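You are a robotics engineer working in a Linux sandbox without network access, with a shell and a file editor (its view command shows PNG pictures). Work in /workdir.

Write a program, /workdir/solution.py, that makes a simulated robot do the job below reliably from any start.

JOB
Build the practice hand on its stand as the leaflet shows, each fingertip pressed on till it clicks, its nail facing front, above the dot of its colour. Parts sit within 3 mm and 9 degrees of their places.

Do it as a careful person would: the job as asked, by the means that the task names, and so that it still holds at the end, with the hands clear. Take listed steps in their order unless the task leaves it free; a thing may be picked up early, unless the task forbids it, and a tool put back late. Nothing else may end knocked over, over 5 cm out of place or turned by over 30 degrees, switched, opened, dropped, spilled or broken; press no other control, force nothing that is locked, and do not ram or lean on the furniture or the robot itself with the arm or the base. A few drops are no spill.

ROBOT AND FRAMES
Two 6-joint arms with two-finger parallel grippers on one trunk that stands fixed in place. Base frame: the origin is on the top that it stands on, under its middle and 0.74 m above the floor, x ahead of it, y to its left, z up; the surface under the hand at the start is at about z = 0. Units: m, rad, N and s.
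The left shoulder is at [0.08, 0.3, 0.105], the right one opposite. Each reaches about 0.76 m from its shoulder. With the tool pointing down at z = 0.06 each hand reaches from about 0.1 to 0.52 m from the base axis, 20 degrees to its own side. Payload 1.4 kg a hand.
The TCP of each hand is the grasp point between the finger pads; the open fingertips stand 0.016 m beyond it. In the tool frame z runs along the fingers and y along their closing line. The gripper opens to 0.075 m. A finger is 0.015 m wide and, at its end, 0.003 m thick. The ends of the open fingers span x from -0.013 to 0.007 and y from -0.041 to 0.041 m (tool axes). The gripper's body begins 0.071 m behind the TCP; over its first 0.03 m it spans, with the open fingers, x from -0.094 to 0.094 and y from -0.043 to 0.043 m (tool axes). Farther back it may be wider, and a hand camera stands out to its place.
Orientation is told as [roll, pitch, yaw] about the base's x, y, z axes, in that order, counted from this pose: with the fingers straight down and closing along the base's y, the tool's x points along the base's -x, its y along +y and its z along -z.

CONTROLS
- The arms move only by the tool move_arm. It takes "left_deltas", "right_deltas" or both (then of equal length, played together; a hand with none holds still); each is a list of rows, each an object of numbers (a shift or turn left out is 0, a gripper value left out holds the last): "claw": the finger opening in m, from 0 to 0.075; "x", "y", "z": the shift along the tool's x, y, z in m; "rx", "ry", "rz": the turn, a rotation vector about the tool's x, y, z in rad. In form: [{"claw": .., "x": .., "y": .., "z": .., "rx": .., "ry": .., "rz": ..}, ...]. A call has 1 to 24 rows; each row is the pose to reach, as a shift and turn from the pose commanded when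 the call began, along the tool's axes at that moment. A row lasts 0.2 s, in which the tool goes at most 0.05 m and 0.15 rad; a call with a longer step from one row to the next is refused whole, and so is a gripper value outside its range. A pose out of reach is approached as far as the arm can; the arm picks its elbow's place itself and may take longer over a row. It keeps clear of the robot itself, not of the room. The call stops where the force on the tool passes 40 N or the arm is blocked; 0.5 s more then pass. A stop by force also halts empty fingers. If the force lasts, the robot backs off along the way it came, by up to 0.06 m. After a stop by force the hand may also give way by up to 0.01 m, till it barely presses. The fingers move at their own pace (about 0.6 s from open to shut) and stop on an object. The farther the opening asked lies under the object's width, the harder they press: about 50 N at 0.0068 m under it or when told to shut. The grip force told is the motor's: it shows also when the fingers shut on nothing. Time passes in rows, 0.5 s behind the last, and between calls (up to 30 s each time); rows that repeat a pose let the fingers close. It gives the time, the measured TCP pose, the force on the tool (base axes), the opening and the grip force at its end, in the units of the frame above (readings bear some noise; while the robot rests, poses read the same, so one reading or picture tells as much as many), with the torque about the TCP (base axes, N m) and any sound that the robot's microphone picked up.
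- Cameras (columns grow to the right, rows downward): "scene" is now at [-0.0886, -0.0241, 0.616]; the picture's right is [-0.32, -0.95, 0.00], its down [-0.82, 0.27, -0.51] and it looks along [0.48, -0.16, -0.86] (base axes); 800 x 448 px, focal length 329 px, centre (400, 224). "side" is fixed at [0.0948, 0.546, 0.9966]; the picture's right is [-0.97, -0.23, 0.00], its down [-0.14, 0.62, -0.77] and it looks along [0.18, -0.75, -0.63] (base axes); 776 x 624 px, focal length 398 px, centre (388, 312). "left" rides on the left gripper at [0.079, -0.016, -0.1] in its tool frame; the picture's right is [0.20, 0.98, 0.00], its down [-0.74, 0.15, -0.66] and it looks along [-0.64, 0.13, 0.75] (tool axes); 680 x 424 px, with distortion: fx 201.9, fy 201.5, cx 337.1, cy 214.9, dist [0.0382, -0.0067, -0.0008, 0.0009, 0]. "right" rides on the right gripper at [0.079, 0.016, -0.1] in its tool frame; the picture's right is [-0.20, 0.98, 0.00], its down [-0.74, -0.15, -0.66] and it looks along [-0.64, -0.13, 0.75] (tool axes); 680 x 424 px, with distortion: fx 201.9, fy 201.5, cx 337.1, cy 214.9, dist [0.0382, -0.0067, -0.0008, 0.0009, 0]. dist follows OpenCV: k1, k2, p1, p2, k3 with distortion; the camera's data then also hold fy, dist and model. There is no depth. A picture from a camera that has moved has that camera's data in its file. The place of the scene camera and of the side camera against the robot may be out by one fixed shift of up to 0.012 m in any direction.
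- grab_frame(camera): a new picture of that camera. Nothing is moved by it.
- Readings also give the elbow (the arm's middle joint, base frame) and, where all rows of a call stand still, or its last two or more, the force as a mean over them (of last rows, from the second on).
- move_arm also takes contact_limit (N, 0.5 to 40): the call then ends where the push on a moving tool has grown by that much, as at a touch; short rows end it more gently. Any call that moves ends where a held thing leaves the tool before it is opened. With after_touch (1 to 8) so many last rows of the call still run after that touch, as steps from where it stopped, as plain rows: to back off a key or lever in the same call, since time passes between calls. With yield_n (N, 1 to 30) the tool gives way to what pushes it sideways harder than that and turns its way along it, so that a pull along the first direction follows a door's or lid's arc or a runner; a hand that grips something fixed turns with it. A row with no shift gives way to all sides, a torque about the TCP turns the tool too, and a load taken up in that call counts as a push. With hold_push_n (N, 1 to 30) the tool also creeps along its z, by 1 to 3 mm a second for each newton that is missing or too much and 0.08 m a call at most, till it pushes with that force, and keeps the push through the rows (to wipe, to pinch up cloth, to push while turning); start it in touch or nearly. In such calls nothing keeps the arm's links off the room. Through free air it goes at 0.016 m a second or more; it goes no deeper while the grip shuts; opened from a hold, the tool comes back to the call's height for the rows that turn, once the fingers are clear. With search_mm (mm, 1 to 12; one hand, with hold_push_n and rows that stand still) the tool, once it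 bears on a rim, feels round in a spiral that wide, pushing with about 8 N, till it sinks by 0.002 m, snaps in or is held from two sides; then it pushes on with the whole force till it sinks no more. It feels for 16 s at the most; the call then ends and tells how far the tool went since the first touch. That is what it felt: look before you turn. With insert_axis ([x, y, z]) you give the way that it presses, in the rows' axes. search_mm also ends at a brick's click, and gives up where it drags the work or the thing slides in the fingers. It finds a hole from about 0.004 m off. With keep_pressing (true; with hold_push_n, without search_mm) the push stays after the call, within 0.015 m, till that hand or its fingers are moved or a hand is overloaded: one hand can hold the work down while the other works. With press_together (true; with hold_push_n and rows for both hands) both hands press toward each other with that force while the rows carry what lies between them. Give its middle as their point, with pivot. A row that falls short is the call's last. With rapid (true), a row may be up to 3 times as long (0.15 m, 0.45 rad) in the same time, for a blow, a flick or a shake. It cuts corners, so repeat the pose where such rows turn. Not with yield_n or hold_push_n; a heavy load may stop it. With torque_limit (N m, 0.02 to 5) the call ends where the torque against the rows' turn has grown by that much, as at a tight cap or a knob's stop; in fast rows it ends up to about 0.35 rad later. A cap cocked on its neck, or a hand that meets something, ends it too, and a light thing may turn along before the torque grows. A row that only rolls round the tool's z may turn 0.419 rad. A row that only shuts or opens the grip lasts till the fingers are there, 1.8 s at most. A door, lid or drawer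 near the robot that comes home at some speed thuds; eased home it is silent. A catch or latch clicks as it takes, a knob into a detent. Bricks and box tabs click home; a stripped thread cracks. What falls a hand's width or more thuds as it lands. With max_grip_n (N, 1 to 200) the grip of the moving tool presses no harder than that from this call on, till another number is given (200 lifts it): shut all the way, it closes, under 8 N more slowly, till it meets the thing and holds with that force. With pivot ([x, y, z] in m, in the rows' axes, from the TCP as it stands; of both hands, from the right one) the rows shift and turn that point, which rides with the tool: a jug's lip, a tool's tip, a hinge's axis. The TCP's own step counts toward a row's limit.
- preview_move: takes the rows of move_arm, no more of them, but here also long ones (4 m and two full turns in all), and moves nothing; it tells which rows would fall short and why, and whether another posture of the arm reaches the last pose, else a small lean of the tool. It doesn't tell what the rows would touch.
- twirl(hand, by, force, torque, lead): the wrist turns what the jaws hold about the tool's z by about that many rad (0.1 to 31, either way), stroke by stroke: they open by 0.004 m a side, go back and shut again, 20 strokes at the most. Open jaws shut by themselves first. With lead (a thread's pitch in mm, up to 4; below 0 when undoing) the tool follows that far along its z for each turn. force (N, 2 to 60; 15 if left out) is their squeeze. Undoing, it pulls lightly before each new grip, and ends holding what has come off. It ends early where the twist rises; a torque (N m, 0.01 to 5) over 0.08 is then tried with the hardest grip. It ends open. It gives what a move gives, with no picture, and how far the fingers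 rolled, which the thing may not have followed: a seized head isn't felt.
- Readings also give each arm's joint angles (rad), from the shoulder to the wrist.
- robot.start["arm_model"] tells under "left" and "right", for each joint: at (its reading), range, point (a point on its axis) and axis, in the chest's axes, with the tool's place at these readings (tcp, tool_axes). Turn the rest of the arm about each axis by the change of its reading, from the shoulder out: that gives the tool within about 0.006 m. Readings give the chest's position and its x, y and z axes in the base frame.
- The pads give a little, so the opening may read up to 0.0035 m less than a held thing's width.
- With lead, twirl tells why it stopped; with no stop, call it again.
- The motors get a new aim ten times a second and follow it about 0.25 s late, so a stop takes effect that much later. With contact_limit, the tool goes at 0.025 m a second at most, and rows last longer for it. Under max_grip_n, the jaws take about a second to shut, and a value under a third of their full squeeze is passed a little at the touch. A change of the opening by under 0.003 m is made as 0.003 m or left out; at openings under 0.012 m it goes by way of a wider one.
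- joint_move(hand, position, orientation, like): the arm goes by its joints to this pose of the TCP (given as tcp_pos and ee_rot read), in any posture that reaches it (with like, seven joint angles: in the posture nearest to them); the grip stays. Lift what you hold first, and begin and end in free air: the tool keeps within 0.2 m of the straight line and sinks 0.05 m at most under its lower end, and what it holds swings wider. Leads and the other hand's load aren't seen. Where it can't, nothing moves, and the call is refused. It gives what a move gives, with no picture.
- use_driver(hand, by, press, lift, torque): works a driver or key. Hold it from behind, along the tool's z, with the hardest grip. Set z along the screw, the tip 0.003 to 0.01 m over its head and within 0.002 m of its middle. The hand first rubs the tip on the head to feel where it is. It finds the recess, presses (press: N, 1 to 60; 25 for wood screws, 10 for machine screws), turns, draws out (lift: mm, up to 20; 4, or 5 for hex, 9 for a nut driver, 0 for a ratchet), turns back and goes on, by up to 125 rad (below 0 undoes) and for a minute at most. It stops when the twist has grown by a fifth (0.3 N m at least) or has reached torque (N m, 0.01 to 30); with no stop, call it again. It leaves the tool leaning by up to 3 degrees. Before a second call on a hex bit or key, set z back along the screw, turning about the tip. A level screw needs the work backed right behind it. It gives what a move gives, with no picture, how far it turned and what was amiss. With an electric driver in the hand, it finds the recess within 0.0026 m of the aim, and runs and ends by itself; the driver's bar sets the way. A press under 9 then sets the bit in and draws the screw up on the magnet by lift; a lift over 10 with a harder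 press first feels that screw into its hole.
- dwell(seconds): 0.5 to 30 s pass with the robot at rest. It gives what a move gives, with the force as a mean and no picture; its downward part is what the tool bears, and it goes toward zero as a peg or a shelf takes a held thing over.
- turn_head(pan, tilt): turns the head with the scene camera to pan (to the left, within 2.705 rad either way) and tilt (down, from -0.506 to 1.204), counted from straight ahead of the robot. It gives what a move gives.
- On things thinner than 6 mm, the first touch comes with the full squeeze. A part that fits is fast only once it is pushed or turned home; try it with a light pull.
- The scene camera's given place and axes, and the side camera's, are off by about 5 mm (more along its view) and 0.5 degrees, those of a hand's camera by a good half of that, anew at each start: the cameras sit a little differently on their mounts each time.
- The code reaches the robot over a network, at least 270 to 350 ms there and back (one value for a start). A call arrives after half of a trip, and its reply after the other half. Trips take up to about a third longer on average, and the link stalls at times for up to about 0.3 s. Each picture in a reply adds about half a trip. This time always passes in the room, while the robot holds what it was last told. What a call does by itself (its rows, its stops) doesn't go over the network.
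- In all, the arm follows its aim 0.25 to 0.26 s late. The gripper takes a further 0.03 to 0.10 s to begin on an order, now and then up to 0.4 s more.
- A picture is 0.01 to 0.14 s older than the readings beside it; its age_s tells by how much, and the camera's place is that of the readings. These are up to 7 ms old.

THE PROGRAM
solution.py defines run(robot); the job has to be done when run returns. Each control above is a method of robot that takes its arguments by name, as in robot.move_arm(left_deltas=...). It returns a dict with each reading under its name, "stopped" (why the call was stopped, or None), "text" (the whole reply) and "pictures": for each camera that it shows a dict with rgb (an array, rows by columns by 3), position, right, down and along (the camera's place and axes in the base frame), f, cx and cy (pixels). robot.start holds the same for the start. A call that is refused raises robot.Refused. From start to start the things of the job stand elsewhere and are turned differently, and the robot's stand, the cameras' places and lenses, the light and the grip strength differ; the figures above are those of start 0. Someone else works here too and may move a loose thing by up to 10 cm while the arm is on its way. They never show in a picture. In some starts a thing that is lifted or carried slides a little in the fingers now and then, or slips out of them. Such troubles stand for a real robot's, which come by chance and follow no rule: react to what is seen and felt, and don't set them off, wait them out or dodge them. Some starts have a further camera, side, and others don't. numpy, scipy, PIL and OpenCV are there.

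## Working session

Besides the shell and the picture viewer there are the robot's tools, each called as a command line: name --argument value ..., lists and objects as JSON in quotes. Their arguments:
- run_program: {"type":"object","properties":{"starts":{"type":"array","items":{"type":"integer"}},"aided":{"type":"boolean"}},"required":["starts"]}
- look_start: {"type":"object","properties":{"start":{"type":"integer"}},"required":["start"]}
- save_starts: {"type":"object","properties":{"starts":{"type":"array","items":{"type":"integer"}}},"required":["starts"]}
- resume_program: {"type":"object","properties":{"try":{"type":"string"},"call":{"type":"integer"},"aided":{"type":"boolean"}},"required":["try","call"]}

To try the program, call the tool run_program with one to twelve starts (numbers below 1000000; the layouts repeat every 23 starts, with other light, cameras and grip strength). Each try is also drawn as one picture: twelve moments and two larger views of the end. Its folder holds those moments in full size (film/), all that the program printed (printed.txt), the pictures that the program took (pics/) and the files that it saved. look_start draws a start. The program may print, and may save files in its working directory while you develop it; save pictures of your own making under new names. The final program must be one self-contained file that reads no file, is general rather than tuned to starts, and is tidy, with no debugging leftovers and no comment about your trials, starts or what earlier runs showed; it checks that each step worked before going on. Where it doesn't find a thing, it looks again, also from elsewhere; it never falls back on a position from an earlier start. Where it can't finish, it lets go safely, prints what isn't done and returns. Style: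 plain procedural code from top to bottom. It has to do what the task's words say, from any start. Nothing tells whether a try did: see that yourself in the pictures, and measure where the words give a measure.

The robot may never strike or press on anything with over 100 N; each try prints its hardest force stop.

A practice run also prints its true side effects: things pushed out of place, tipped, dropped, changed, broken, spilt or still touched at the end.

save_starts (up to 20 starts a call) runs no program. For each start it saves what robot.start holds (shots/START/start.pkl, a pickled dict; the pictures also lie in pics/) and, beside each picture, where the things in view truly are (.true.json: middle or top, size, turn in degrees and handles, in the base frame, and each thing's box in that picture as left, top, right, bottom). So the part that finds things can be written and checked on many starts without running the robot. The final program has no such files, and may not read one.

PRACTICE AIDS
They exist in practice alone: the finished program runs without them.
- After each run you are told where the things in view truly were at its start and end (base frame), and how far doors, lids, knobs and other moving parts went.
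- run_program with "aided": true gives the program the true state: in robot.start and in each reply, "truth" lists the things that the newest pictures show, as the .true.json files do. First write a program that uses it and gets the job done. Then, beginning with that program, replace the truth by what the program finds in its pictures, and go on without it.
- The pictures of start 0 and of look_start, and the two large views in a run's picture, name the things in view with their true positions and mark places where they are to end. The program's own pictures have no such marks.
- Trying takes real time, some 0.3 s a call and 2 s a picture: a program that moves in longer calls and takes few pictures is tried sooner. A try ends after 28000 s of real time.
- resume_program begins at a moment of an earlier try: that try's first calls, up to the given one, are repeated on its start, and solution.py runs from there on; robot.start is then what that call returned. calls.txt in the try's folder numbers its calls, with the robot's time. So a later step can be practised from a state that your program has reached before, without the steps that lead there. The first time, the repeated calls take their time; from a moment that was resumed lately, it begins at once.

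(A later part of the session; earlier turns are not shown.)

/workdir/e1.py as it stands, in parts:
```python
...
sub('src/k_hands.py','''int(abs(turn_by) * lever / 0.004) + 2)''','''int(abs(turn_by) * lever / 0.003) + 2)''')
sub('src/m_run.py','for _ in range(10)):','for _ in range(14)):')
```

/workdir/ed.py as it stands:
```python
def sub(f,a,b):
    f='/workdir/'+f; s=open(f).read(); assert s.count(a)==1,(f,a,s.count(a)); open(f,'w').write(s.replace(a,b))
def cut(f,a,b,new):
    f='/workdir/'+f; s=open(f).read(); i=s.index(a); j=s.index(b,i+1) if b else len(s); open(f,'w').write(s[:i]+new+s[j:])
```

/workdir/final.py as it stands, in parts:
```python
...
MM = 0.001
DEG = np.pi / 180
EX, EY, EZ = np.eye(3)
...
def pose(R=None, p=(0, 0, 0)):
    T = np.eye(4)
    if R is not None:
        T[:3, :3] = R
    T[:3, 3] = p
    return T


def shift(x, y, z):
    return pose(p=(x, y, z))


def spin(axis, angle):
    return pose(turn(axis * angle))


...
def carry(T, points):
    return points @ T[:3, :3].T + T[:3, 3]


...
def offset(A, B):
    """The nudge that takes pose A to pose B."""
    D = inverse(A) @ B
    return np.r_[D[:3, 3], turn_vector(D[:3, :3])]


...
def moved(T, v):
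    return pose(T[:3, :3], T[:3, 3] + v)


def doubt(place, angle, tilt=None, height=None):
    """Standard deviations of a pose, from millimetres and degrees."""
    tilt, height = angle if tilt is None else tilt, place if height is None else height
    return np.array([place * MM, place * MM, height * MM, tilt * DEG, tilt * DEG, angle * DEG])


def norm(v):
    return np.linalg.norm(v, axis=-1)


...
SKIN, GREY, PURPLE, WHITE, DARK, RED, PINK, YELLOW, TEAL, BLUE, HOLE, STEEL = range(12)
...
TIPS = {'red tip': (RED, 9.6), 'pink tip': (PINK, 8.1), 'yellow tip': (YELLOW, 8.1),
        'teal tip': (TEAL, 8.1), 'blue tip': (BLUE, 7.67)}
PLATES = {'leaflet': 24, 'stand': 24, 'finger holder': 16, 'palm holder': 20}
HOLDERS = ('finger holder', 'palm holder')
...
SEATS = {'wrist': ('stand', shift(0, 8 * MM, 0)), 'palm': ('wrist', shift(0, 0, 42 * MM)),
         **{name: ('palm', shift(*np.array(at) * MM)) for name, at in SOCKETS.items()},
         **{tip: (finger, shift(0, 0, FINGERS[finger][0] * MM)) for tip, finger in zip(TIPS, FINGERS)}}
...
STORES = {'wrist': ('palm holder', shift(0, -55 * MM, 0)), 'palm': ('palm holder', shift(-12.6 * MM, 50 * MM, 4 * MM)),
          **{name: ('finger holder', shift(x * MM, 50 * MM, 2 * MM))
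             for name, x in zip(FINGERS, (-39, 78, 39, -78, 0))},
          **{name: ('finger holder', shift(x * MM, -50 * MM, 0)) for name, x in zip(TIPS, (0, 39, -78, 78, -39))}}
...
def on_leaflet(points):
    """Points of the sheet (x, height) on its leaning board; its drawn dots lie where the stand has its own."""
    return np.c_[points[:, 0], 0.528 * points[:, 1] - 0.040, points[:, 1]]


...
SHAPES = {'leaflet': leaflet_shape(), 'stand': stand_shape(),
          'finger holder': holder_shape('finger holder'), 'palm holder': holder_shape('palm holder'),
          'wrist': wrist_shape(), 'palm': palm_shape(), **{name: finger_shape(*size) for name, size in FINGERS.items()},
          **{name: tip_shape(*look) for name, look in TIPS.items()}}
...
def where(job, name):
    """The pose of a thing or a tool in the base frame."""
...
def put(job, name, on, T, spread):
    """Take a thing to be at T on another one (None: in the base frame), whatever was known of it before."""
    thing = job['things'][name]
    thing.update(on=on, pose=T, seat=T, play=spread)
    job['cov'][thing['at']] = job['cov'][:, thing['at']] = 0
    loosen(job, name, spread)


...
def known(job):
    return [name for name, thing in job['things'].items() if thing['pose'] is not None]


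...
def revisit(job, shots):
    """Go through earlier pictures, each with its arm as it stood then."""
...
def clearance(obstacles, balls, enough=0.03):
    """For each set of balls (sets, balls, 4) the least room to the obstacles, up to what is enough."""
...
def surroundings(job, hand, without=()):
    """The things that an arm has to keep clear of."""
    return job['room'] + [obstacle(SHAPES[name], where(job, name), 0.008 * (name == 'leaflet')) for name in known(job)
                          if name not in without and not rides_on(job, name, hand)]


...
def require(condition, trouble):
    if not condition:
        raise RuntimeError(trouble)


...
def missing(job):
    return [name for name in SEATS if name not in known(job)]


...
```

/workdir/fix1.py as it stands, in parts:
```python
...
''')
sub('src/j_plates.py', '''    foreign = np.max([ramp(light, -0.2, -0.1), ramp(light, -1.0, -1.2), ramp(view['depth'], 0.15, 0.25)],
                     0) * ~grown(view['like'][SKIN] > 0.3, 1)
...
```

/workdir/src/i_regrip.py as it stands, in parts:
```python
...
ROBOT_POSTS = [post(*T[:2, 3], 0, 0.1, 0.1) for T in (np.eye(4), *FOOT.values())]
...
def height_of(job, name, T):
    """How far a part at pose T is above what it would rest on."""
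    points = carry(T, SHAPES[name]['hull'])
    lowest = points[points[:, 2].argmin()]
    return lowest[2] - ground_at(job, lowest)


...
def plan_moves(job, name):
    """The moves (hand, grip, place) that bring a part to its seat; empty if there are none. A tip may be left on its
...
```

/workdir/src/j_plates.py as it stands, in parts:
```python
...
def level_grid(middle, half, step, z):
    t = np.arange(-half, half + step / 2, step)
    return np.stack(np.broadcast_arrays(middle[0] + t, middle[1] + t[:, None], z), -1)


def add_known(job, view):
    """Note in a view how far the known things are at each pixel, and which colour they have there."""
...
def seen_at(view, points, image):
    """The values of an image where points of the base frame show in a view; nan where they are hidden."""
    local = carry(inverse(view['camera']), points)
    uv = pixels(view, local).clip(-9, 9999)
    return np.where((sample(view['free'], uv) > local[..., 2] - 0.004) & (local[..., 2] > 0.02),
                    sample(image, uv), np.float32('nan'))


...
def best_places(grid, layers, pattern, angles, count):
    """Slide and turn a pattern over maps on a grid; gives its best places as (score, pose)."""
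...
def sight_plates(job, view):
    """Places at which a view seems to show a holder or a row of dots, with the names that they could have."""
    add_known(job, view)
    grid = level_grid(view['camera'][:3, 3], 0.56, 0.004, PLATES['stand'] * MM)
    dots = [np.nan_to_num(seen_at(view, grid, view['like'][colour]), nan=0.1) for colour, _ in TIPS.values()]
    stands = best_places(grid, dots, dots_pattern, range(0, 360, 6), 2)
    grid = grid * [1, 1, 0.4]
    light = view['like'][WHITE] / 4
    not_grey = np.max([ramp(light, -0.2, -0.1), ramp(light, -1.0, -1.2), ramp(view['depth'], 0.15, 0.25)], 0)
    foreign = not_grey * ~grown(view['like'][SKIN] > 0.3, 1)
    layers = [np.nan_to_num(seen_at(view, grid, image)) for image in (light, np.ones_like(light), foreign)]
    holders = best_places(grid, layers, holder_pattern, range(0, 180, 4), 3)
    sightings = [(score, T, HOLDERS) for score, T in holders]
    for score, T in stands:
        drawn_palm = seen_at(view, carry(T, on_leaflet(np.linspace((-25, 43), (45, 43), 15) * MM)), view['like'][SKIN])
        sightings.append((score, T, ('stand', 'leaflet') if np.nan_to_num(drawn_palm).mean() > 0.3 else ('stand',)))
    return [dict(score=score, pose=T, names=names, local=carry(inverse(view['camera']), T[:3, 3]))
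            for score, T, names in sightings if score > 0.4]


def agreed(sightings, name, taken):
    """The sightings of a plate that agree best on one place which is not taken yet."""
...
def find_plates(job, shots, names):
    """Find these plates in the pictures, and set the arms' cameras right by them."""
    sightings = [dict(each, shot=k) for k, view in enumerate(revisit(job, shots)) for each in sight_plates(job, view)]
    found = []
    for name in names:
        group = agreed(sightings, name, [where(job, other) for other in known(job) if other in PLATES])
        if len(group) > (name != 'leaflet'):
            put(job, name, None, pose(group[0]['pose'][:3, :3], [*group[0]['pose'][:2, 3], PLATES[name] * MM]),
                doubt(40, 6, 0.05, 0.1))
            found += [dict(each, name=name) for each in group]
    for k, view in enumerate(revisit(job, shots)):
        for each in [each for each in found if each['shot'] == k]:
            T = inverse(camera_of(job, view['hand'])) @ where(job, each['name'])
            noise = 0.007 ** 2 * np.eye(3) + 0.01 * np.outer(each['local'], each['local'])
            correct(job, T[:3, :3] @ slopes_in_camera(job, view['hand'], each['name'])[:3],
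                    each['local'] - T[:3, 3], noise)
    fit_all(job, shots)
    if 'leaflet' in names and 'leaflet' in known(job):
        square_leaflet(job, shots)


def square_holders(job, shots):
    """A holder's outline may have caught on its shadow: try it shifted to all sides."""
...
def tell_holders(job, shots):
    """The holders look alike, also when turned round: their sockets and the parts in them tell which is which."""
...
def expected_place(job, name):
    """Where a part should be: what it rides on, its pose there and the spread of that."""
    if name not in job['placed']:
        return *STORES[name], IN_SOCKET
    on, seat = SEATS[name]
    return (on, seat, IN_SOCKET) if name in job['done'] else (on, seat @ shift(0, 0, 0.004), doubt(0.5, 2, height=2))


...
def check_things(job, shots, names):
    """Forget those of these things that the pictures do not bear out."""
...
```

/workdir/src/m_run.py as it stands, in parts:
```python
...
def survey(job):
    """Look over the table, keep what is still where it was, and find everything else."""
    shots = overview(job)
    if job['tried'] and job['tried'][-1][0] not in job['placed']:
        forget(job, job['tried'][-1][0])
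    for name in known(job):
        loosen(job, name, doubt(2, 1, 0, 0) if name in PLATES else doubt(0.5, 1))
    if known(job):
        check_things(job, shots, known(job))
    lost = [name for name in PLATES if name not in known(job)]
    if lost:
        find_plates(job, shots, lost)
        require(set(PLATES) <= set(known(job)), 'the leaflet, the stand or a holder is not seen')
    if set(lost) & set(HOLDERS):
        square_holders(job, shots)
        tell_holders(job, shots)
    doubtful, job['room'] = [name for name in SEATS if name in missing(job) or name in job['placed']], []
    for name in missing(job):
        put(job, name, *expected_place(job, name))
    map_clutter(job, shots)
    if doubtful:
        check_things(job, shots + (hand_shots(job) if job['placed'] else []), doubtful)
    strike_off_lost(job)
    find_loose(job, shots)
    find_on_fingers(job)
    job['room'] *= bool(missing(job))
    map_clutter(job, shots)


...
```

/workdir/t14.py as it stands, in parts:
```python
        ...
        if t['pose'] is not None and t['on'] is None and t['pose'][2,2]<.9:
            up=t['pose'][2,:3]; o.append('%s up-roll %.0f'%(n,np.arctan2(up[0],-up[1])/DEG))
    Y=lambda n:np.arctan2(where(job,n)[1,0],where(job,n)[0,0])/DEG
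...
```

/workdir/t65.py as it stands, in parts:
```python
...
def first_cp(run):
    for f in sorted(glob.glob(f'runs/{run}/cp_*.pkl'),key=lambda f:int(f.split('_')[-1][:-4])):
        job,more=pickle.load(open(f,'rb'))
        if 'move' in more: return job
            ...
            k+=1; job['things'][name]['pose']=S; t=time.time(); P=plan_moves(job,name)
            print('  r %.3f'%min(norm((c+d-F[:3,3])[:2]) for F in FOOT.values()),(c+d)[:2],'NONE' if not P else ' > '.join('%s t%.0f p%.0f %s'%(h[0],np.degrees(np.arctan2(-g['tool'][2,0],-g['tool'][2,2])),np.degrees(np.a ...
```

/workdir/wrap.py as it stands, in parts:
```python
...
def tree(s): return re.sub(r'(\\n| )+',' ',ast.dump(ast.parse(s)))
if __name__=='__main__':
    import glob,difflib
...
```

View /workdir/v/a.png

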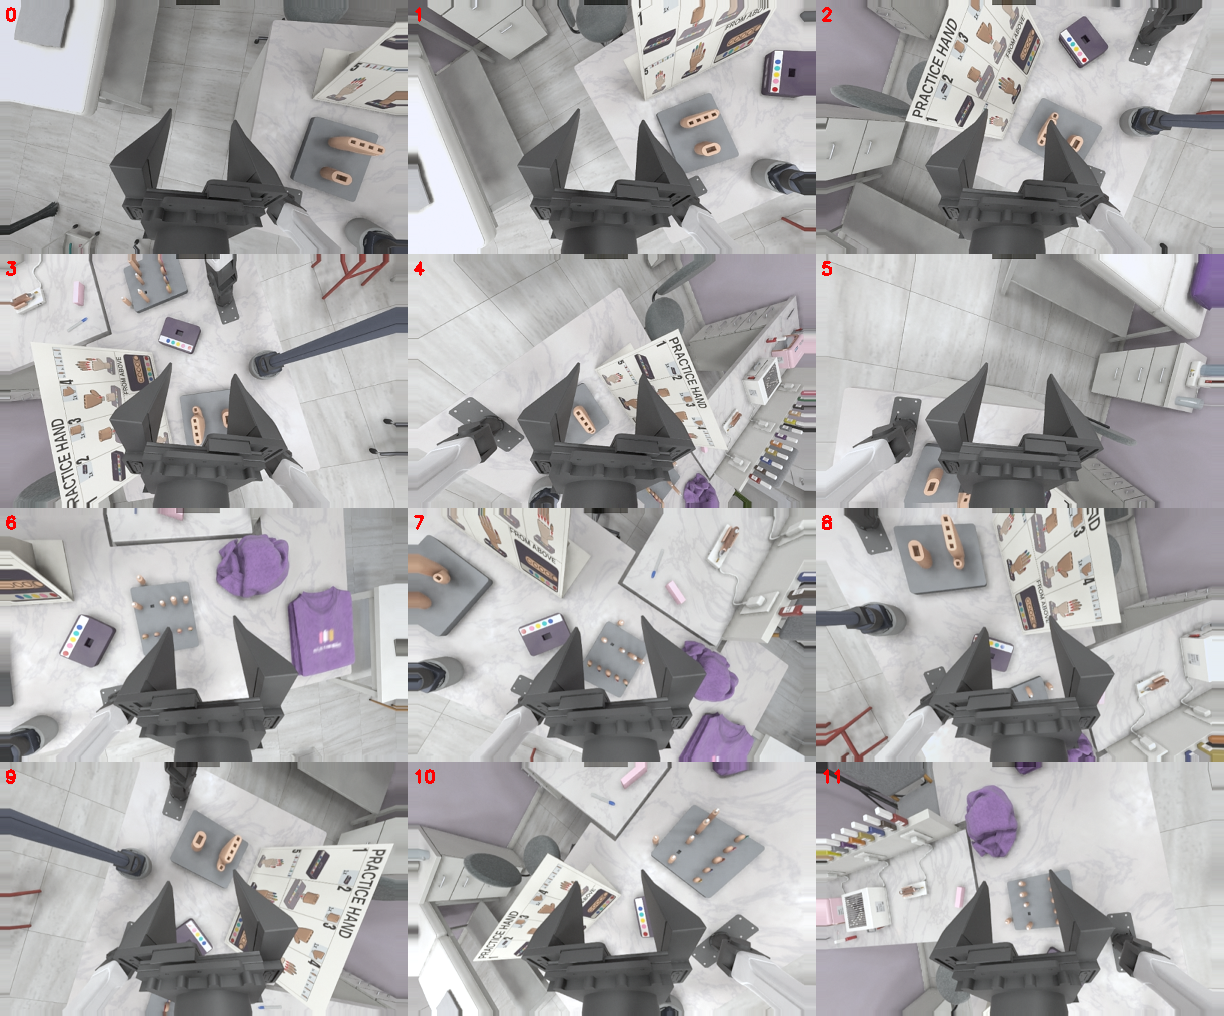

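```bash
cd /workdir && export OMP_NUM_THREADS=1 OPENBLAS_NUM_THREADS=1 && cat > fix4.py <<'EOF'
from ed import sub
sub('src/j_plates.py', '''    found = []
    for name in names:
        group = agreed(sightings, name, [where(job, other) for other in known(job) if other in PLATES])
        if len(group) > (name != 'leaflet'):
            put(job, name, None, pose(group[0]['pose'][:3, :3], [*group[0]['pose'][:2, 3], PLATES[name] * MM]),
                doubt(40, 6, 0.05, 0.1))
            found += [dict(each, name=name) for each in group]
''', '''    found, places = [], {name: where(job, name) for name in known(job) if name in PLATES}
    for name in names:
        group = agreed(sightings, name, places.values())
        require(len(group) > (name != 'leaflet'), f'the {name} is not seen')
        places[name] = pose(group[0]['pose'][:3, :3], [*group[0]['pose'][:2, 3], PLATES[name] * MM])
        found += [dict(each, name=name) for each in group]
    for name in names:
        put(job, name, None, places[name], doubt(40, 6, 0.05, 0.1))
''')
sub('src/m_run.py', '''        require(set(PLATES) <= set(known(job)), 'the leaflet, the stand or a holder is not seen')
''', '')
EOF
python3 fix4.py; cat > t69.py <<'EOF'
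"scores of leaflet sightings, true and false"
exec(open('dv.py').read())
def first_cp(run):
    for f in sorted(glob.glob(f'{run}/cp_*.pkl'),key=lambda f:int(f.split('_')[-1][:-4])):
        job,more=pickle.load(open(f,'rb'))
        if 'move' in more: return job
runs=sorted(glob.glob('runs/04[78]_*')+glob.glob('runs/05[125]_*'))[::-1][int(sys.argv[1])::2]
for run in runs:
    L=first_cp(run); Lf=where(L,'leaflet')
    job,shots=pickle.load(open(f'{run}/survey1.pkl','rb'))
    for s in shots: s['picture']['rgb']=cv2.imdecode(s['picture']['rgb'],1)
    good,bad=[],[]
    for view in revisit(job,shots):
        add_known(job, view)
        grid = level_grid(view['camera'][:3, 3], 0.56, 0.004, PLATES['stand'] * MM)
        dots = [np.nan_to_num(seen_at(view, grid, view['like'][colour]), nan=0.1) for colour, _ in TIPS.values()]
        for score,T in best_places(grid, dots, dots_pattern, range(0, 360, 6), 3):
            p=np.nan_to_num(seen_at(view, carry(T, on_leaflet(np.linspace((-25, 43), (45, 43), 15) * MM)), view['like'][SKIN])).mean()
            d=offset(Lf,T)
            if norm(d[:2])<.085 and abs(d[5])<.3: good.append((score,p))
            elif p>.3: bad.append((score,p))
    f=lambda x:' '.join('%.0f/%.0f'%(100*a,10*b) for a,b in sorted(x)[::-1][:4])
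    print(run[5:],'true',f(good),'| false',f(bad),flush=True)
EOF
(python3 t69.py 0 > o1.txt 2>&1 &) ; python3 t69.py 1 > o2.txt 2>&1; sleep 5; cat o1.txt o2.txt
```

```text
055_start318 true 39/6 35/9 32/10 30/10 | false 
055_start316 true 51/10 46/0 15/0 | false 
055_start314 true 64/10 59/0 | false 
055_start310 true 50/10 46/10 34/10 32/1 | false 
052_start201 true 61/10 60/0 11/0 | false 
052_start195 true 54/10 50/10 41/10 37/3 | false 
052_start190 true 59/10 48/10 40/10 38/10 | false 
052_start185 true 46/10 34/10 34/0 32/10 | false 
051_start182 true 56/10 15/0 | false 
051_start179 true 47/10 46/10 26/5 | false 
051_start173 true 57/10 25/0 24/0 | false 
051_start167 true 62/10 58/10 37/3 35/10 | false 
048_start155 true 61/0 57/10 13/0 | false 
048_start153 true 71/10 34/0 | false 
048_start147 true 57/10 30/8 24/10 | false 
048_start140 true 54/10 13/0 | false 
047_start137 true 58/10 45/0 | false 
047_start128 true 53/10 44/10 38/10 37/10 | false 
047_start123 true 59/0 57/10 33/9 | false 
047_start118 true 78/10 66/10 44/10 44/10 | false 
055_start317 true 50/10 43/10 29/6 | false 
055_start315 true 58/10 50/7 | false 
055_start311 true 66/10 29/0 28/0 | false 
055_start300 true 46/10 36/10 34/10 32/0 | false 
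052_start200 true 50/6 46/10 | false 20/4
052_start192 true 61/0 51/10 33/9 | false 
052_start186 true 61/10 | false 
052_start179 true 48/10 46/10 27/5 | false 
051_start180 true 44/10 35/10 30/10 29/10 | false 39/6
051_start175 true 52/10 37/0 32/0 | false 
051_start168 true 58/10 50/0 23/0 | false 
051_start166 true 41/10 35/10 34/10 31/10 | false 
048_start154 true 60/0 57/10 | false 
048_start148 true 64/10 45/10 44/9 38/6 | false 
048_start142 true 53/10 47/10 44/10 39/10 | false 
048_start138 true 70/10 62/10 54/10 51/10 | false 
047_start135 true 55/10 38/0 | false 
047_start126 true 41/10 39/10 31/10 27/1 | false 
047_start121 true 62/10 53/10 41/10 37/10 | false 
047_start116 true 50/10 41/0 39/10 35/10 | false 
```

```bash
cd /workdir && export OMP_NUM_THREADS=1 OPENBLAS_NUM_THREADS=1 && cat > fix5.py <<'EOF'
from ed import sub
sub('src/j_plates.py', '''    sightings = [(score, T, HOLDERS) for score, T in holders]
    for score, T in stands:
        drawn_palm = seen_at(view, carry(T, on_leaflet(np.linspace((-25, 43), (45, 43), 15) * MM)), view['like'][SKIN])
        sightings.append((score, T, ('stand', 'leaflet') if np.nan_to_num(drawn_palm).mean() > 0.3 else ('stand',)))
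''', '''    sightings = [(score, T, HOLDERS) for score, T in holders] + [(score, T, ['stand']) for score, T in stands]
    drawn_palm = on_leaflet(np.linspace((-25, 43), (45, 43), 15) * MM)
    for score, T in stands:
        skin = np.nan_to_num(seen_at(view, carry(T, drawn_palm), view['like'][SKIN])).mean()
        if skin > 0.3:
            sightings.append((score + 0.14 * skin, T, ['leaflet']))
''')
EOF
python3 fix5.py; cat > t70.py <<'EOF'
"first survey offline: plates against those of the run"
exec(open('dv.py').read())
def first_cp(run):
    for f in sorted(glob.glob(f'{run}/cp_*.pkl'),key=lambda f:-int(f.split('_')[-1][:-4])):
        job,more=pickle.load(open(f,'rb'))
        if 'move' in more: return job
runs=sorted(glob.glob('runs/04[78]_*')+glob.glob('runs/05[125]_*'))[::-1][int(sys.argv[1])::2]
for run in runs:
    L=first_cp(run)
    job,shots=pickle.load(open(f'{run}/survey1.pkl','rb'))
    for s in shots: s['picture']['rgb']=cv2.imdecode(s['picture']['rgb'],1)
    find_plates(job,shots,list(PLATES)); square_holders(job,shots); tell_holders(job,shots)
    for name in missing(job): put(job,name,*expected_place(job,name))
    check_things(job,shots,list(SEATS))
    d=[offset(where(L,n),where(job,n)) for n in PLATES]
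    print(run[5:],' '.join('%.0f/%.0f'%(norm(x[:2])*1e3,x[5]/DEG) for x in d),[n[:4] for n in missing(job)],flush=True)
EOF
(timeout 570 python3 t70.py 0 > o1.txt 2>&1 &) ; timeout 570 python3 t70.py 1 > o2.txt 2>&1; sleep 3; cat o1.txt o2.txt
```

```text
055_start318 1/0 1/1 2/0 3/0 ['thum']
055_start316 2/-1 1/-0 0/0 1/0 ['thum', 'yell', 'blue']
055_start314 3/-0 1/-0 1/-0 3/0 ['wris', 'thum']
055_start310 1/-0 1/-0 1/0 1/0 ['wris', 'thum', 'teal']
052_start201 4/-0 0/-0 0/0 1/0 ['thum', 'yell', 'blue']
052_start195 0/-0 0/0 1/0 0/0 ['wris', 'thum', 'teal']
052_start190 2/-0 1/0 1/-0 2/-0 ['thum', 'pink']
052_start185 1/-0 1/-0 0/0 1/0 ['thum']
051_start182 2/-0 0/0 0/-0 0/0 ['thum']
051_start179 1/0 2/0 1/0 15/-180 ['thum', 'red ']
051_start173 1/-0 2/-0 2/0 2/0 ['thum']
051_start167 2/-0 1/0 1/-0 0/-0 ['thum', 'pink']
048_start155 1/-0 2/-0 2/0 1/0 ['thum', 'yell', 'blue']
048_start153 3/-0 2/-0 3/-0 1/-0 ['wris', 'thum']
048_start147 2/-0 3/0 3/-0 2/0 ['wris', 'thum']
048_start140 3/-0 2/-0 2/-0 1/-0 ['thum']
047_start137 1/-0 1/0 1/0 2/0 ['thum', 'teal']
047_start128 1/0 1/0 1/0 0/0 ['thum', 'yell']
047_start123 0/-0 0/0 1/-0 0/0 ['wris', 'palm', 'thum']
047_start118 1/-0 2/-0 2/0 2/0 ['thum', 'yell', 'teal']
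055_start317 1/-0 1/0 0/0 2/0 ['thum', 'red ']
055_start315 1/-0 0/-0 0/-0 1/-0 ['wris']
055_start311 1/-0 2/-0 2/0 1/0 ['thum']
055_start300 1/-0 1/0 1/0 1/0 ['thum']
052_start200 2/-1 1/-0 1/-0 2/0 ['wris']
052_start192 2/-0 1/0 1/0 1/0 ['wris', 'palm', 'thum']
052_start186 2/-0 1/-0 1/0 2/0 ['thum']
052_start179 0/-0 0/0 0/0 0/0 ['thum', 'red ']
051_start180 1/-0 0/-0 1/-0 0/0 ['thum']
051_start175 0/-0 1/0 1/0 0/0 ['wris', 'palm', 'thum', 'teal']
051_start168 4/-0 2/0 2/0 3/0 ['thum']
051_start166 0/0 1/0 1/0 1/0 ['thum', 'pink', 'yell']
048_start154 1/-1 1/0 1/0 1/0 ['wris']
048_start148 2/-0 1/-0 1/-0 0/-0 ['palm', 'thum', 'pink']
048_start142 3/-0 2/-0 2/-0 2/-0 ['wris', 'thum', 'yell']
048_start138 1/-0 1/0 2/0 1/0 ['wris', 'thum']
047_start135 2/-0 1/-0 0/0 1/0 ['palm', 'thum']
047_start126 1/-0 1/0 2/0 0/0 ['wris', 'thum', 'teal']
047_start121 1/0 1/-0 1/-0 1/0 ['thum', 'pink']
047_start116 1/-0 0/-0 0/0 0/-0 ['thum']
```

```bash
cd /workdir && export OMP_NUM_THREADS=1 OPENBLAS_NUM_THREADS=1 && cat > t71.py <<'EOF'
"plans for dropped parts: t71.py N names RUN..."
exec(open('dv.py').read())
def cp_for(run,name):
    for f in sorted(glob.glob(f'runs/{run}/cp_*.pkl'),key=lambda f:int(f.split('_')[-1][:-4])):
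        job,more=pickle.load(open(f,'rb'))
        if 'move' in more and more['move'][1]==name: return job
def pl(P): return 'NONE' if not P else ' > '.join('%s t%.0f p%.0f %s'%(h[0],np.degrees(np.arctan2(-g['tool'][2,0],-g['tool'][2,2])),np.degrees(np.arctan2(-g['tool'][0,1],g['tool'][1,1])),'S' if p['final'] else 'sock' if p['socket'] else 'up' if p['seat'][2,2]>.9 else 'lie') for h,g,p in P)
def dropped(job0,name,rnd):
    a,b=(where(job0,STORES[name][0])@STORES[name][1])[:3,3],where(job0,'stand')[:3,3]
    while True:
        job=deepcopy(job0); p=a+(b-a)*rnd.random()+rnd.normal(0,.05,3)*[1,1,0]; roll=rnd.choice([0,0,0,.5,1.57,-.5])
        S=shift(*p[:2],.05)@spin(EZ,rnd.uniform(0,6.3))@spin(EX,91*DEG)@spin(EZ,roll)@shift(*-SHAPES[name]['centre'])
        S=moved(S,-height_of(job,name,S)*EZ)
        if clearance(surroundings(job,'left',[name])+ROBOT_POSTS,np.c_[carry(S,SHAPES[name]['bulk'])+.003*EZ,np.zeros(len(SHAPES[name]['bulk']))][None])[0]<0.002: continue
        put(job,name,None,S,doubt(1,1)); return job,S,roll
if __name__=='__main__' and len(sys.argv)>3:
  for run in sys.argv[3:]:
    for name in sys.argv[2].split(','):
        job0=cp_for(run,name); rnd=np.random.default_rng(1); print('##',run,name)
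        for k in range(int(sys.argv[1])):
            job,S,roll=dropped(job0,name,rnd); t=time.time(); P=plan_moves(job,name)
            print('  ',S[:3,3],'roll %.0f'%(roll/DEG),pl(P),'%.0fs'%(time.time()-t),flush=True)
EOF
(timeout 400 python3 t71.py 12 "little finger" 051_start180 > o1.txt 2>&1 &) ; timeout 400 python3 t71.py 12 "little finger" 055_start311 > o2.txt 2>&1; sleep 30; cat o1.txt o2.txt
```

```text
## 051_start180 little finger
   [ 0.345 -0.344  0.008] roll 0 r t80 p-90 S 1s
   [ 0.261 -0.34   0.008] roll 0 r t100 p-90 lie > r t50 p-90 S 28s
   [ 0.349 -0.493  0.024] roll 0 r t80 p-90 S 1s
   [ 0.365 -0.332  0.008] roll 29 NONE 87s
   [ 0.251 -0.34   0.008] roll 0 r t80 p-90 S 1s
   [ 0.329 -0.353  0.008] roll 29 NONE 77s
   [ 0.328 -0.245  0.032] roll 29 r t65 p-135 S 1s
   [ 0.265 -0.284  0.032] roll 90 r t65 p180 S 1s
   [ 0.319 -0.241  0.032] roll 90 NONE 20s
   [ 0.336 -0.357  0.008] roll 29 NONE 79s
   [ 0.344 -0.483  0.024] roll 90 r t55 p180 S 1s
   [ 0.29  -0.419  0.024] roll 0 r t70 p-90 S 1s
## 055_start311 little finger
   [ 0.312 -0.181  0.008] roll 0 r t90 p-90 lie > l t70 p-90 S 14s
   [ 0.412 -0.204  0.032] roll 0 NONE 23s
   [ 0.237 -0.186  0.008] roll 0 r t90 p-90 lie > l t70 p-90 S 11s
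   [ 0.306 -0.32   0.008] roll 0 NONE 20s
   [ 0.333 -0.15   0.008] roll -29 NONE 51s
   [ 0.266 -0.226  0.008] roll 0 r t-90 p90 lie > l t70 p-90 S 18s
   [ 0.295 -0.189  0.008] roll 29 NONE 57s
   [ 0.309 -0.168  0.008] roll 90 NONE 20s
   [ 0.253 -0.253  0.008] roll 0 r t100 p-90 lie > l t65 p-90 S 17s
   [ 0.296 -0.149  0.008] roll 0 r t-90 p90 lie > l t70 p-90 S 18s
   [ 0.404 -0.199  0.032] roll 90 r t80 p165 S 1s
   [ 0.153 -0.183  0.024] roll 0 r t-80 p90 lie > l t80 p-90 S 22s
```

```bash
cd /workdir && grep -n "PLAN little\|PLAN long\|PLAN blue" runs/055_start318/log.txt | cut -c1-110 | head -16; awk '/PLAN little finger R t80/{c++} c==1' runs/055_start318/log.txt | head -48 | cut -c1-170
```

```text
111:PLAN little finger NONE cpu 250 call 456
162:PLAN long finger R t30 p-165 SEAT 0.0 cpu 259 call 528
366:PLAN little finger R t-130 p-90 Nlie > R t55 p90 Nup > R t15 p180 SEAT 0.0 cpu 343 call 955
385:PLAN little finger R t55 p90 Nup > R t15 p-0 SEAT 0.0 cpu 354 call 984
407:PLAN little finger R t15 p-0 SEAT 0.0 cpu 359 call 1013
498:PLAN long finger L t90 p-0 SEAT 0.0 cpu 367 call 1141
565:PLAN blue tip R t5 p-0 Nup > R t25 p-90 SEAT 0.0 cpu 379 call 1254
582:PLAN blue tip R t25 p-90 SEAT 0.0 cpu 381 call 1284
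694:PLAN blue tip R t-130 p90 Nlie > R t55 p-90 SEAT 0.0 cpu 429 call 1619
720:PLAN blue tip R t55 p-90 SEAT 0.0 cpu 439 call 1650
772:PLAN little finger NONE cpu 496 call 1835
773:PLAN little finger NONE cpu 513 call 1835
782:PLAN little finger NONE cpu 613 call 1910
783:PLAN little finger NONE cpu 683 call 1910
792:PLAN little finger R t80 p90 SEAT 0.0 cpu 706 call 1973
898:PLAN little finger NONE cpu 844 call 2303
PLAN little finger R t80 p90 SEAT 0.0 cpu 706 call 1973
  look 302 <lambda>? sta 79 palh 37 wri 84 pal 70 lite 45 
   search little finger False
  look 303 grasp? sta 87 finr 23 palh 29 wri 85 pal 74 lite 47 
    trim 2 0.5 1.1 -1.4 -37.7 12.3 4.0
  look 304 grasp sta 93 palh 29 wri 81 lite 40 
    trim 3 1.0 0.9 -0.7 -15.2 1.0 7.3
  look 305 grasp sta 90 palh 15 wri 78 lite 41 | -1.2 0.2 -0.4 -5.9 12.8 -14.4
   grasped F -1 -0 0 gap 14.3 of 15.5
  look 306 lift? sta 91 finr 25 palh 29 wri 83 pal 71 lite 43 | 0.0 0.2 0.0 -5.0 0.5 -15.4
  look 307 check? leae 18 pal 61 ind 69 lonf 75 rinf 75 lite 43 redi 59 | 0.1 0.2 0.0 -3.0 -2.7 -9.9
  look 308 check? leae 19 pal 63 ind 70 lonf 75 rinf 77 lite 44 redi 56 | 0.0 0.2 0.1 -0.5 -0.9 -8.8
  look 309 land leae 13 pal 55 ind 67 lonf 70 rinf 61 lite 38 redi 56 | 0.0 0.2 0.1 0.5 -0.4 -4.6
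    trim 4 -2.4 -2.7 3.2 0.1 8.3 -61.2
  look 310 land leae 17 pal 64 thu 77 ind 57 lonf 61 rinf 68 lite 43 redi 66 | -0.0 0.1 0.0 0.6 -0.1 12.7
    trim 4 -0.1 -4.2 2.2 -26.3 -0.2 -86.3
   land -0.0 0.0 : -3.8 -6.9 0.4 -33.4 -20.5 -88.4 F -0 0 4 gap 14.1
  look 311 land leae 9 pal 62 thu 73 ind 67 lonf 69 rinf 71 lite 43 redi 60 | 0.1 0.2 0.1 -3.2 -0.7 -0.7
    trim 4 -0.4 -2.3 0.7 -9.3 -1.9 -77.1
  look 312 land leae 4 pal 63 thu 80 ind 68 lonf 72 rinf 80 lite 46 redi 59 | -0.0 0.0 0.0 0.2 0.5 -4.1
    trim 4 0.2 -2.1 1.1 -9.6 9.2 -108.3
   land -0.0 0.0 : -4.1 -5.6 0.4 -17.6 -10.6 -108.6 F -1 -0 2 gap 14.1
  look 313 land leae 10 pal 64 thu 69 ind 70 lonf 71 rinf 78 lite 46 redi 62 | -0.1 0.1 -0.0 -3.2 1.3 -0.1
    trim 4 -3.2 -2.1 1.2 8.5 -5.2 -52.9
  look 314 land leae 4 pal 59 thu 76 ind 64 lonf 76 rinf 75 lite 46 redi 64 | 0.0 0.0 0.0 -3.5 0.9 -2.5
    trim 4 -2.1 -3.3 2.1 -8.7 -6.5 -80.5
   land 0.8 1.2 : -7.5 -7.0 0.2 -17.4 -31.4 -82.6 F 1 -3 4 gap 14.1
  look 315 land leae 9 pal 59 thu 65 ind 69 lonf 65 rinf 78 lite 47 redi 54 | -0.0 0.0 -0.0 -1.4 0.4 -1.7
    trim 4 0.6 -3.8 1.5 -0.7 -20.6 -73.8
  look 316 land leae 5 pal 65 thu 79 ind 59 lonf 75 rinf 73 lite 45 redi 63 | 0.0 0.1 0.1 0.3 -0.0 0.2
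    trim 4 -0.9 -4.4 3.8 -25.9 4.9 -109.4
   land -0.8 -1.2 : -7.7 -5.5 0.2 -31.8 -34.8 -113.4 F -1 -3 3 gap 14.1
  look 317 check? leae 16 pal 65 ind 69 lonf 74 rinf 71 lite 40 redi 57 | 0.1 0.1 0.0 3.2 -2.2 0.2
  look 318 check? leae 16 pal 68 ind 72 lonf 73 rinf 72 lite 40 redi 57 | 0.1 0.1 0.0 0.3 -1.0 -0.0
  look 319 land leae 13 pal 55 thu 66 ind 65 lonf 75 rinf 64 lite 46 redi 53 | 0.0 -0.1 -0.1 -0.4 -0.4 -1.3
    trim 4 -3.1 -3.2 1.5 -3.0 -6.7 -147.4
  look 320 land leae 13 pal 59 thu 64 ind 67 lonf 74 rinf 77 lite 45 redi 58 | -0.0 0.0 -0.0 -1.3 0.2 -2.3
    trim 4 -2.9 -4.9 4.5 -26.3 -2.7 -185.4
   land -0.0 0.0 : -10.5 -7.3 0.1 -27.0 -57.9 -197.7 F 0 -3 3 gap 14.1
  look 321 land leae 34 pal 66 ind 47 lonf 48 rinf 62 lite 46 redi 65 | -0.0 0.1 0.0 -1.0 0.7 -1.7
    trim 4 -5.7 -2.6 2.6 0.5 -7.6 56.4
  look 322 land leae 12 pal 62 thu 65 ind 63 lonf 60 rinf 65 lite 48 redi 59 | -0.0 0.0 0.0 0.7 0.8 0.5
    trim 4 -3.5 -3.7 5.1 -18.0 -3.3 -23.0
   land -0.0 0.0 : -16.6 -9.5 0.6 -30.6 -76.0 -27.3 F -2 -1 2 gap 14.1
  look 323 land leae 22 pal 55 thu 75 ind 67 lonf 67 rinf 71 lite 42 redi 61 | 0.0 -0.0 0.0 -2.4 -0.1 -4.2
    trim 4 -2.7 -3.1 5.3 -3.0 0.2 -25.8
  look 324 land leae 18 pal 64 thu 64 ind 63 lonf 68 rinf 69 lite 37 redi 49 | -0.0 0.1 0.1 1.0 1.5 0.8
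    trim 4 -3.3 -3.8 6.1 -10.2 4.1 -27.7
```

```bash
cd /workdir && ls && wc -l src/*.py solution.py && diff -r old/src_054 src | head -300
```

```text
__pycache__
armdata.pkl
armfit.py
armfit2.py
armfit3.py
ba.py
ba0.pkl
ba1.pkl
body1.pkl
calib.py
calib2.py
cams0.pkl
cv.py
dev.py
dv.py
e1.py
e2.py
e3.py
e4.py
e5.py
e6.py
e7.py
ed.py
ends.txt
final.py
fix1.py
fix2.py
fix3.py
fix4.py
fix5.py
gripcams.pkl
gv.pkl
kz.py
kz2.py
kz3.py
kz4.py
kz5.py
kz6.py
kz7.pkl
kz7.py
kz8.py
kzbox.pkl
kzfit.pkl
lg.py
lib0.py
lint.py
ls.py
meas.py
mk.py
mkviews.py
o1
o1.txt
o2
o2.txt
old
p16.sh
par.json
pics
pl.sh
rp.py
rs.py
runs
sba.py
shapes0.py
shots
showpar.py
sl.py
solution.py
src
st
start0
sv.py
sv1.pkl
sv2.pkl
sv_last.pkl
svv.py
t1.py
t10.py
t11.py
t12.py
t13.py
t14.py
t15.py
t16.py
t17.py
t18.py
t19.py
t2.py
t20.py
t21.py
t22.py
t23.py
t24.py
t25.py
t26.py
t27.py
t28.py
t29.py
t3.py
t30.py
t31.py
t32.py
t33.py
t34.py
t35.py
t36.py
t37.py
t38.py
t39.py
t4.py
t40.py
t41.py
t42.py
t43.py
t44.py
t45.py
t46.py
t47.py
t48.py
t5.py
t50.py
t51.py
t52.py
t53.py
t54.py
t55.py
t56.py
t57.py
t58.py
t59.py
t6.py
t60.py
t61.py
t62.py
t63.py
t64.py
t65.py
t66.py
t67.py
t68.py
t69.py
t7.py
t70.py
t71.py
t8.py
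t9.py
tl.py
truth.py
tv.py
v
views0.pkl
views1.pkl
wrap.py
xl.py
zv.py
    88 src/a_math.py
    94 src/b_arm.py
   163 src/c_sight.py
    39 src/d_view.py
   151 src/e_shapes.py
   357 src/f_track.py
   162 src/g_room.py
   143 src/h_move.py
   127 src/i_plan.py
   217 src/i_regrip.py
    43 src/j_find.py
   204 src/j_plates.py
   185 src/j_spots.py
   281 src/k_hands.py
    53 src/l_shove.py
   147 src/m_run.py
  2449 solution.py
  4903 total
diff -r old/src_054/i_regrip.py src/i_regrip.py
27,28c27,29
<         return [(z, around, depth, 0.5 * (around > 0) + 0.5 * (around % 90 > 0))
<                 for z in (32, 22) for around in (0, 60, 75, 90, 105, 120) for depth in (1, 8)]
---
>         spots = [(32, 1, 0), (32, 8, 0), (32, 12, 2), (22, 1, 0), (22, 8, 0), (12, 12, 3)]
>         return [(z, around, depth, cost + 0.5 * (around > 0) + 0.5 * (around % 90 > 0))
>                 for z, depth, cost in spots for around in (0, 60, 75, 90, 105, 120)]
49c50
<     tilts = np.r_[-130:-60:10, -60:61:5, 70:131:10]
---
>     tilts = np.r_[-130:-60:10, -60:70:5, 70:130:10, 130:141:5]
diff -r old/src_054/j_plates.py src/j_plates.py
86c86,87
<     sightings = [(score, T, HOLDERS) for score, T in holders]
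---
>     sightings = [(score, T, HOLDERS) for score, T in holders] + [(score, T, ['stand']) for score, T in stands]
>     drawn_palm = on_leaflet(np.linspace((-25, 43), (45, 43), 15) * MM)
88,89c89,91
<         drawn_palm = seen_at(view, carry(T, on_leaflet(np.linspace((-25, 43), (45, 43), 15) * MM)), view['like'][SKIN])
<         sightings.append((score, T, ('stand', 'leaflet') if np.nan_to_num(drawn_palm).mean() > 0.3 else ('stand',)))
---
>         skin = np.nan_to_num(seen_at(view, carry(T, drawn_palm), view['like'][SKIN])).mean()
>         if skin > 0.3:
>             sightings.append((score + 0.14 * skin, T, ['leaflet']))
122c124
<     found = []
---
>     found, places = [], {name: where(job, name) for name in known(job) if name in PLATES}
124,128c126,131
<         group = agreed(sightings, name, [where(job, other) for other in known(job) if other in PLATES])
<         if len(group) > (name != 'leaflet'):
<             put(job, name, None, pose(group[0]['pose'][:3, :3], [*group[0]['pose'][:2, 3], PLATES[name] * MM]),
<                 doubt(40, 6, 0.05, 0.1))
<             found += [dict(each, name=name) for each in group]
---
>         group = agreed(sightings, name, places.values())
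>         require(len(group) > (name != 'leaflet'), f'the {name} is not seen')
>         places[name] = pose(group[0]['pose'][:3, :3], [*group[0]['pose'][:2, 3], PLATES[name] * MM])
>         found += [dict(each, name=name) for each in group]
>     for name in names:
>         put(job, name, None, places[name], doubt(40, 6, 0.05, 0.1))
diff -r old/src_054/l_shove.py src/l_shove.py
16c16
<     return ways[fine][(0.3 * reach - rooms[-1] + random.normal(0, 0.004, len(ways)))[fine].argsort()]
---
>     return ways[fine][(1.2 * reach ** 2 - rooms[-1] + random.normal(0, 0.004, len(ways)))[fine].argsort()]
26c26,28
<     leans = random.normal(0, 0.5, (count, 3)) * [1, 1, 0]
---
>     out = line[0] - foot[:3, 3]
>     far = ramp(norm(out), 0.45, 0.75)
>     leans = random.normal(1.15 * far * unit(np.cross(out, EZ)), 0.5 - 0.3 * far, (count, 3)) * [1, 1, 0]
diff -r old/src_054/m_run.py src/m_run.py
40d39
<         require(set(PLATES) <= set(known(job)), 'the leaflet, the stand or a holder is not seen')
```

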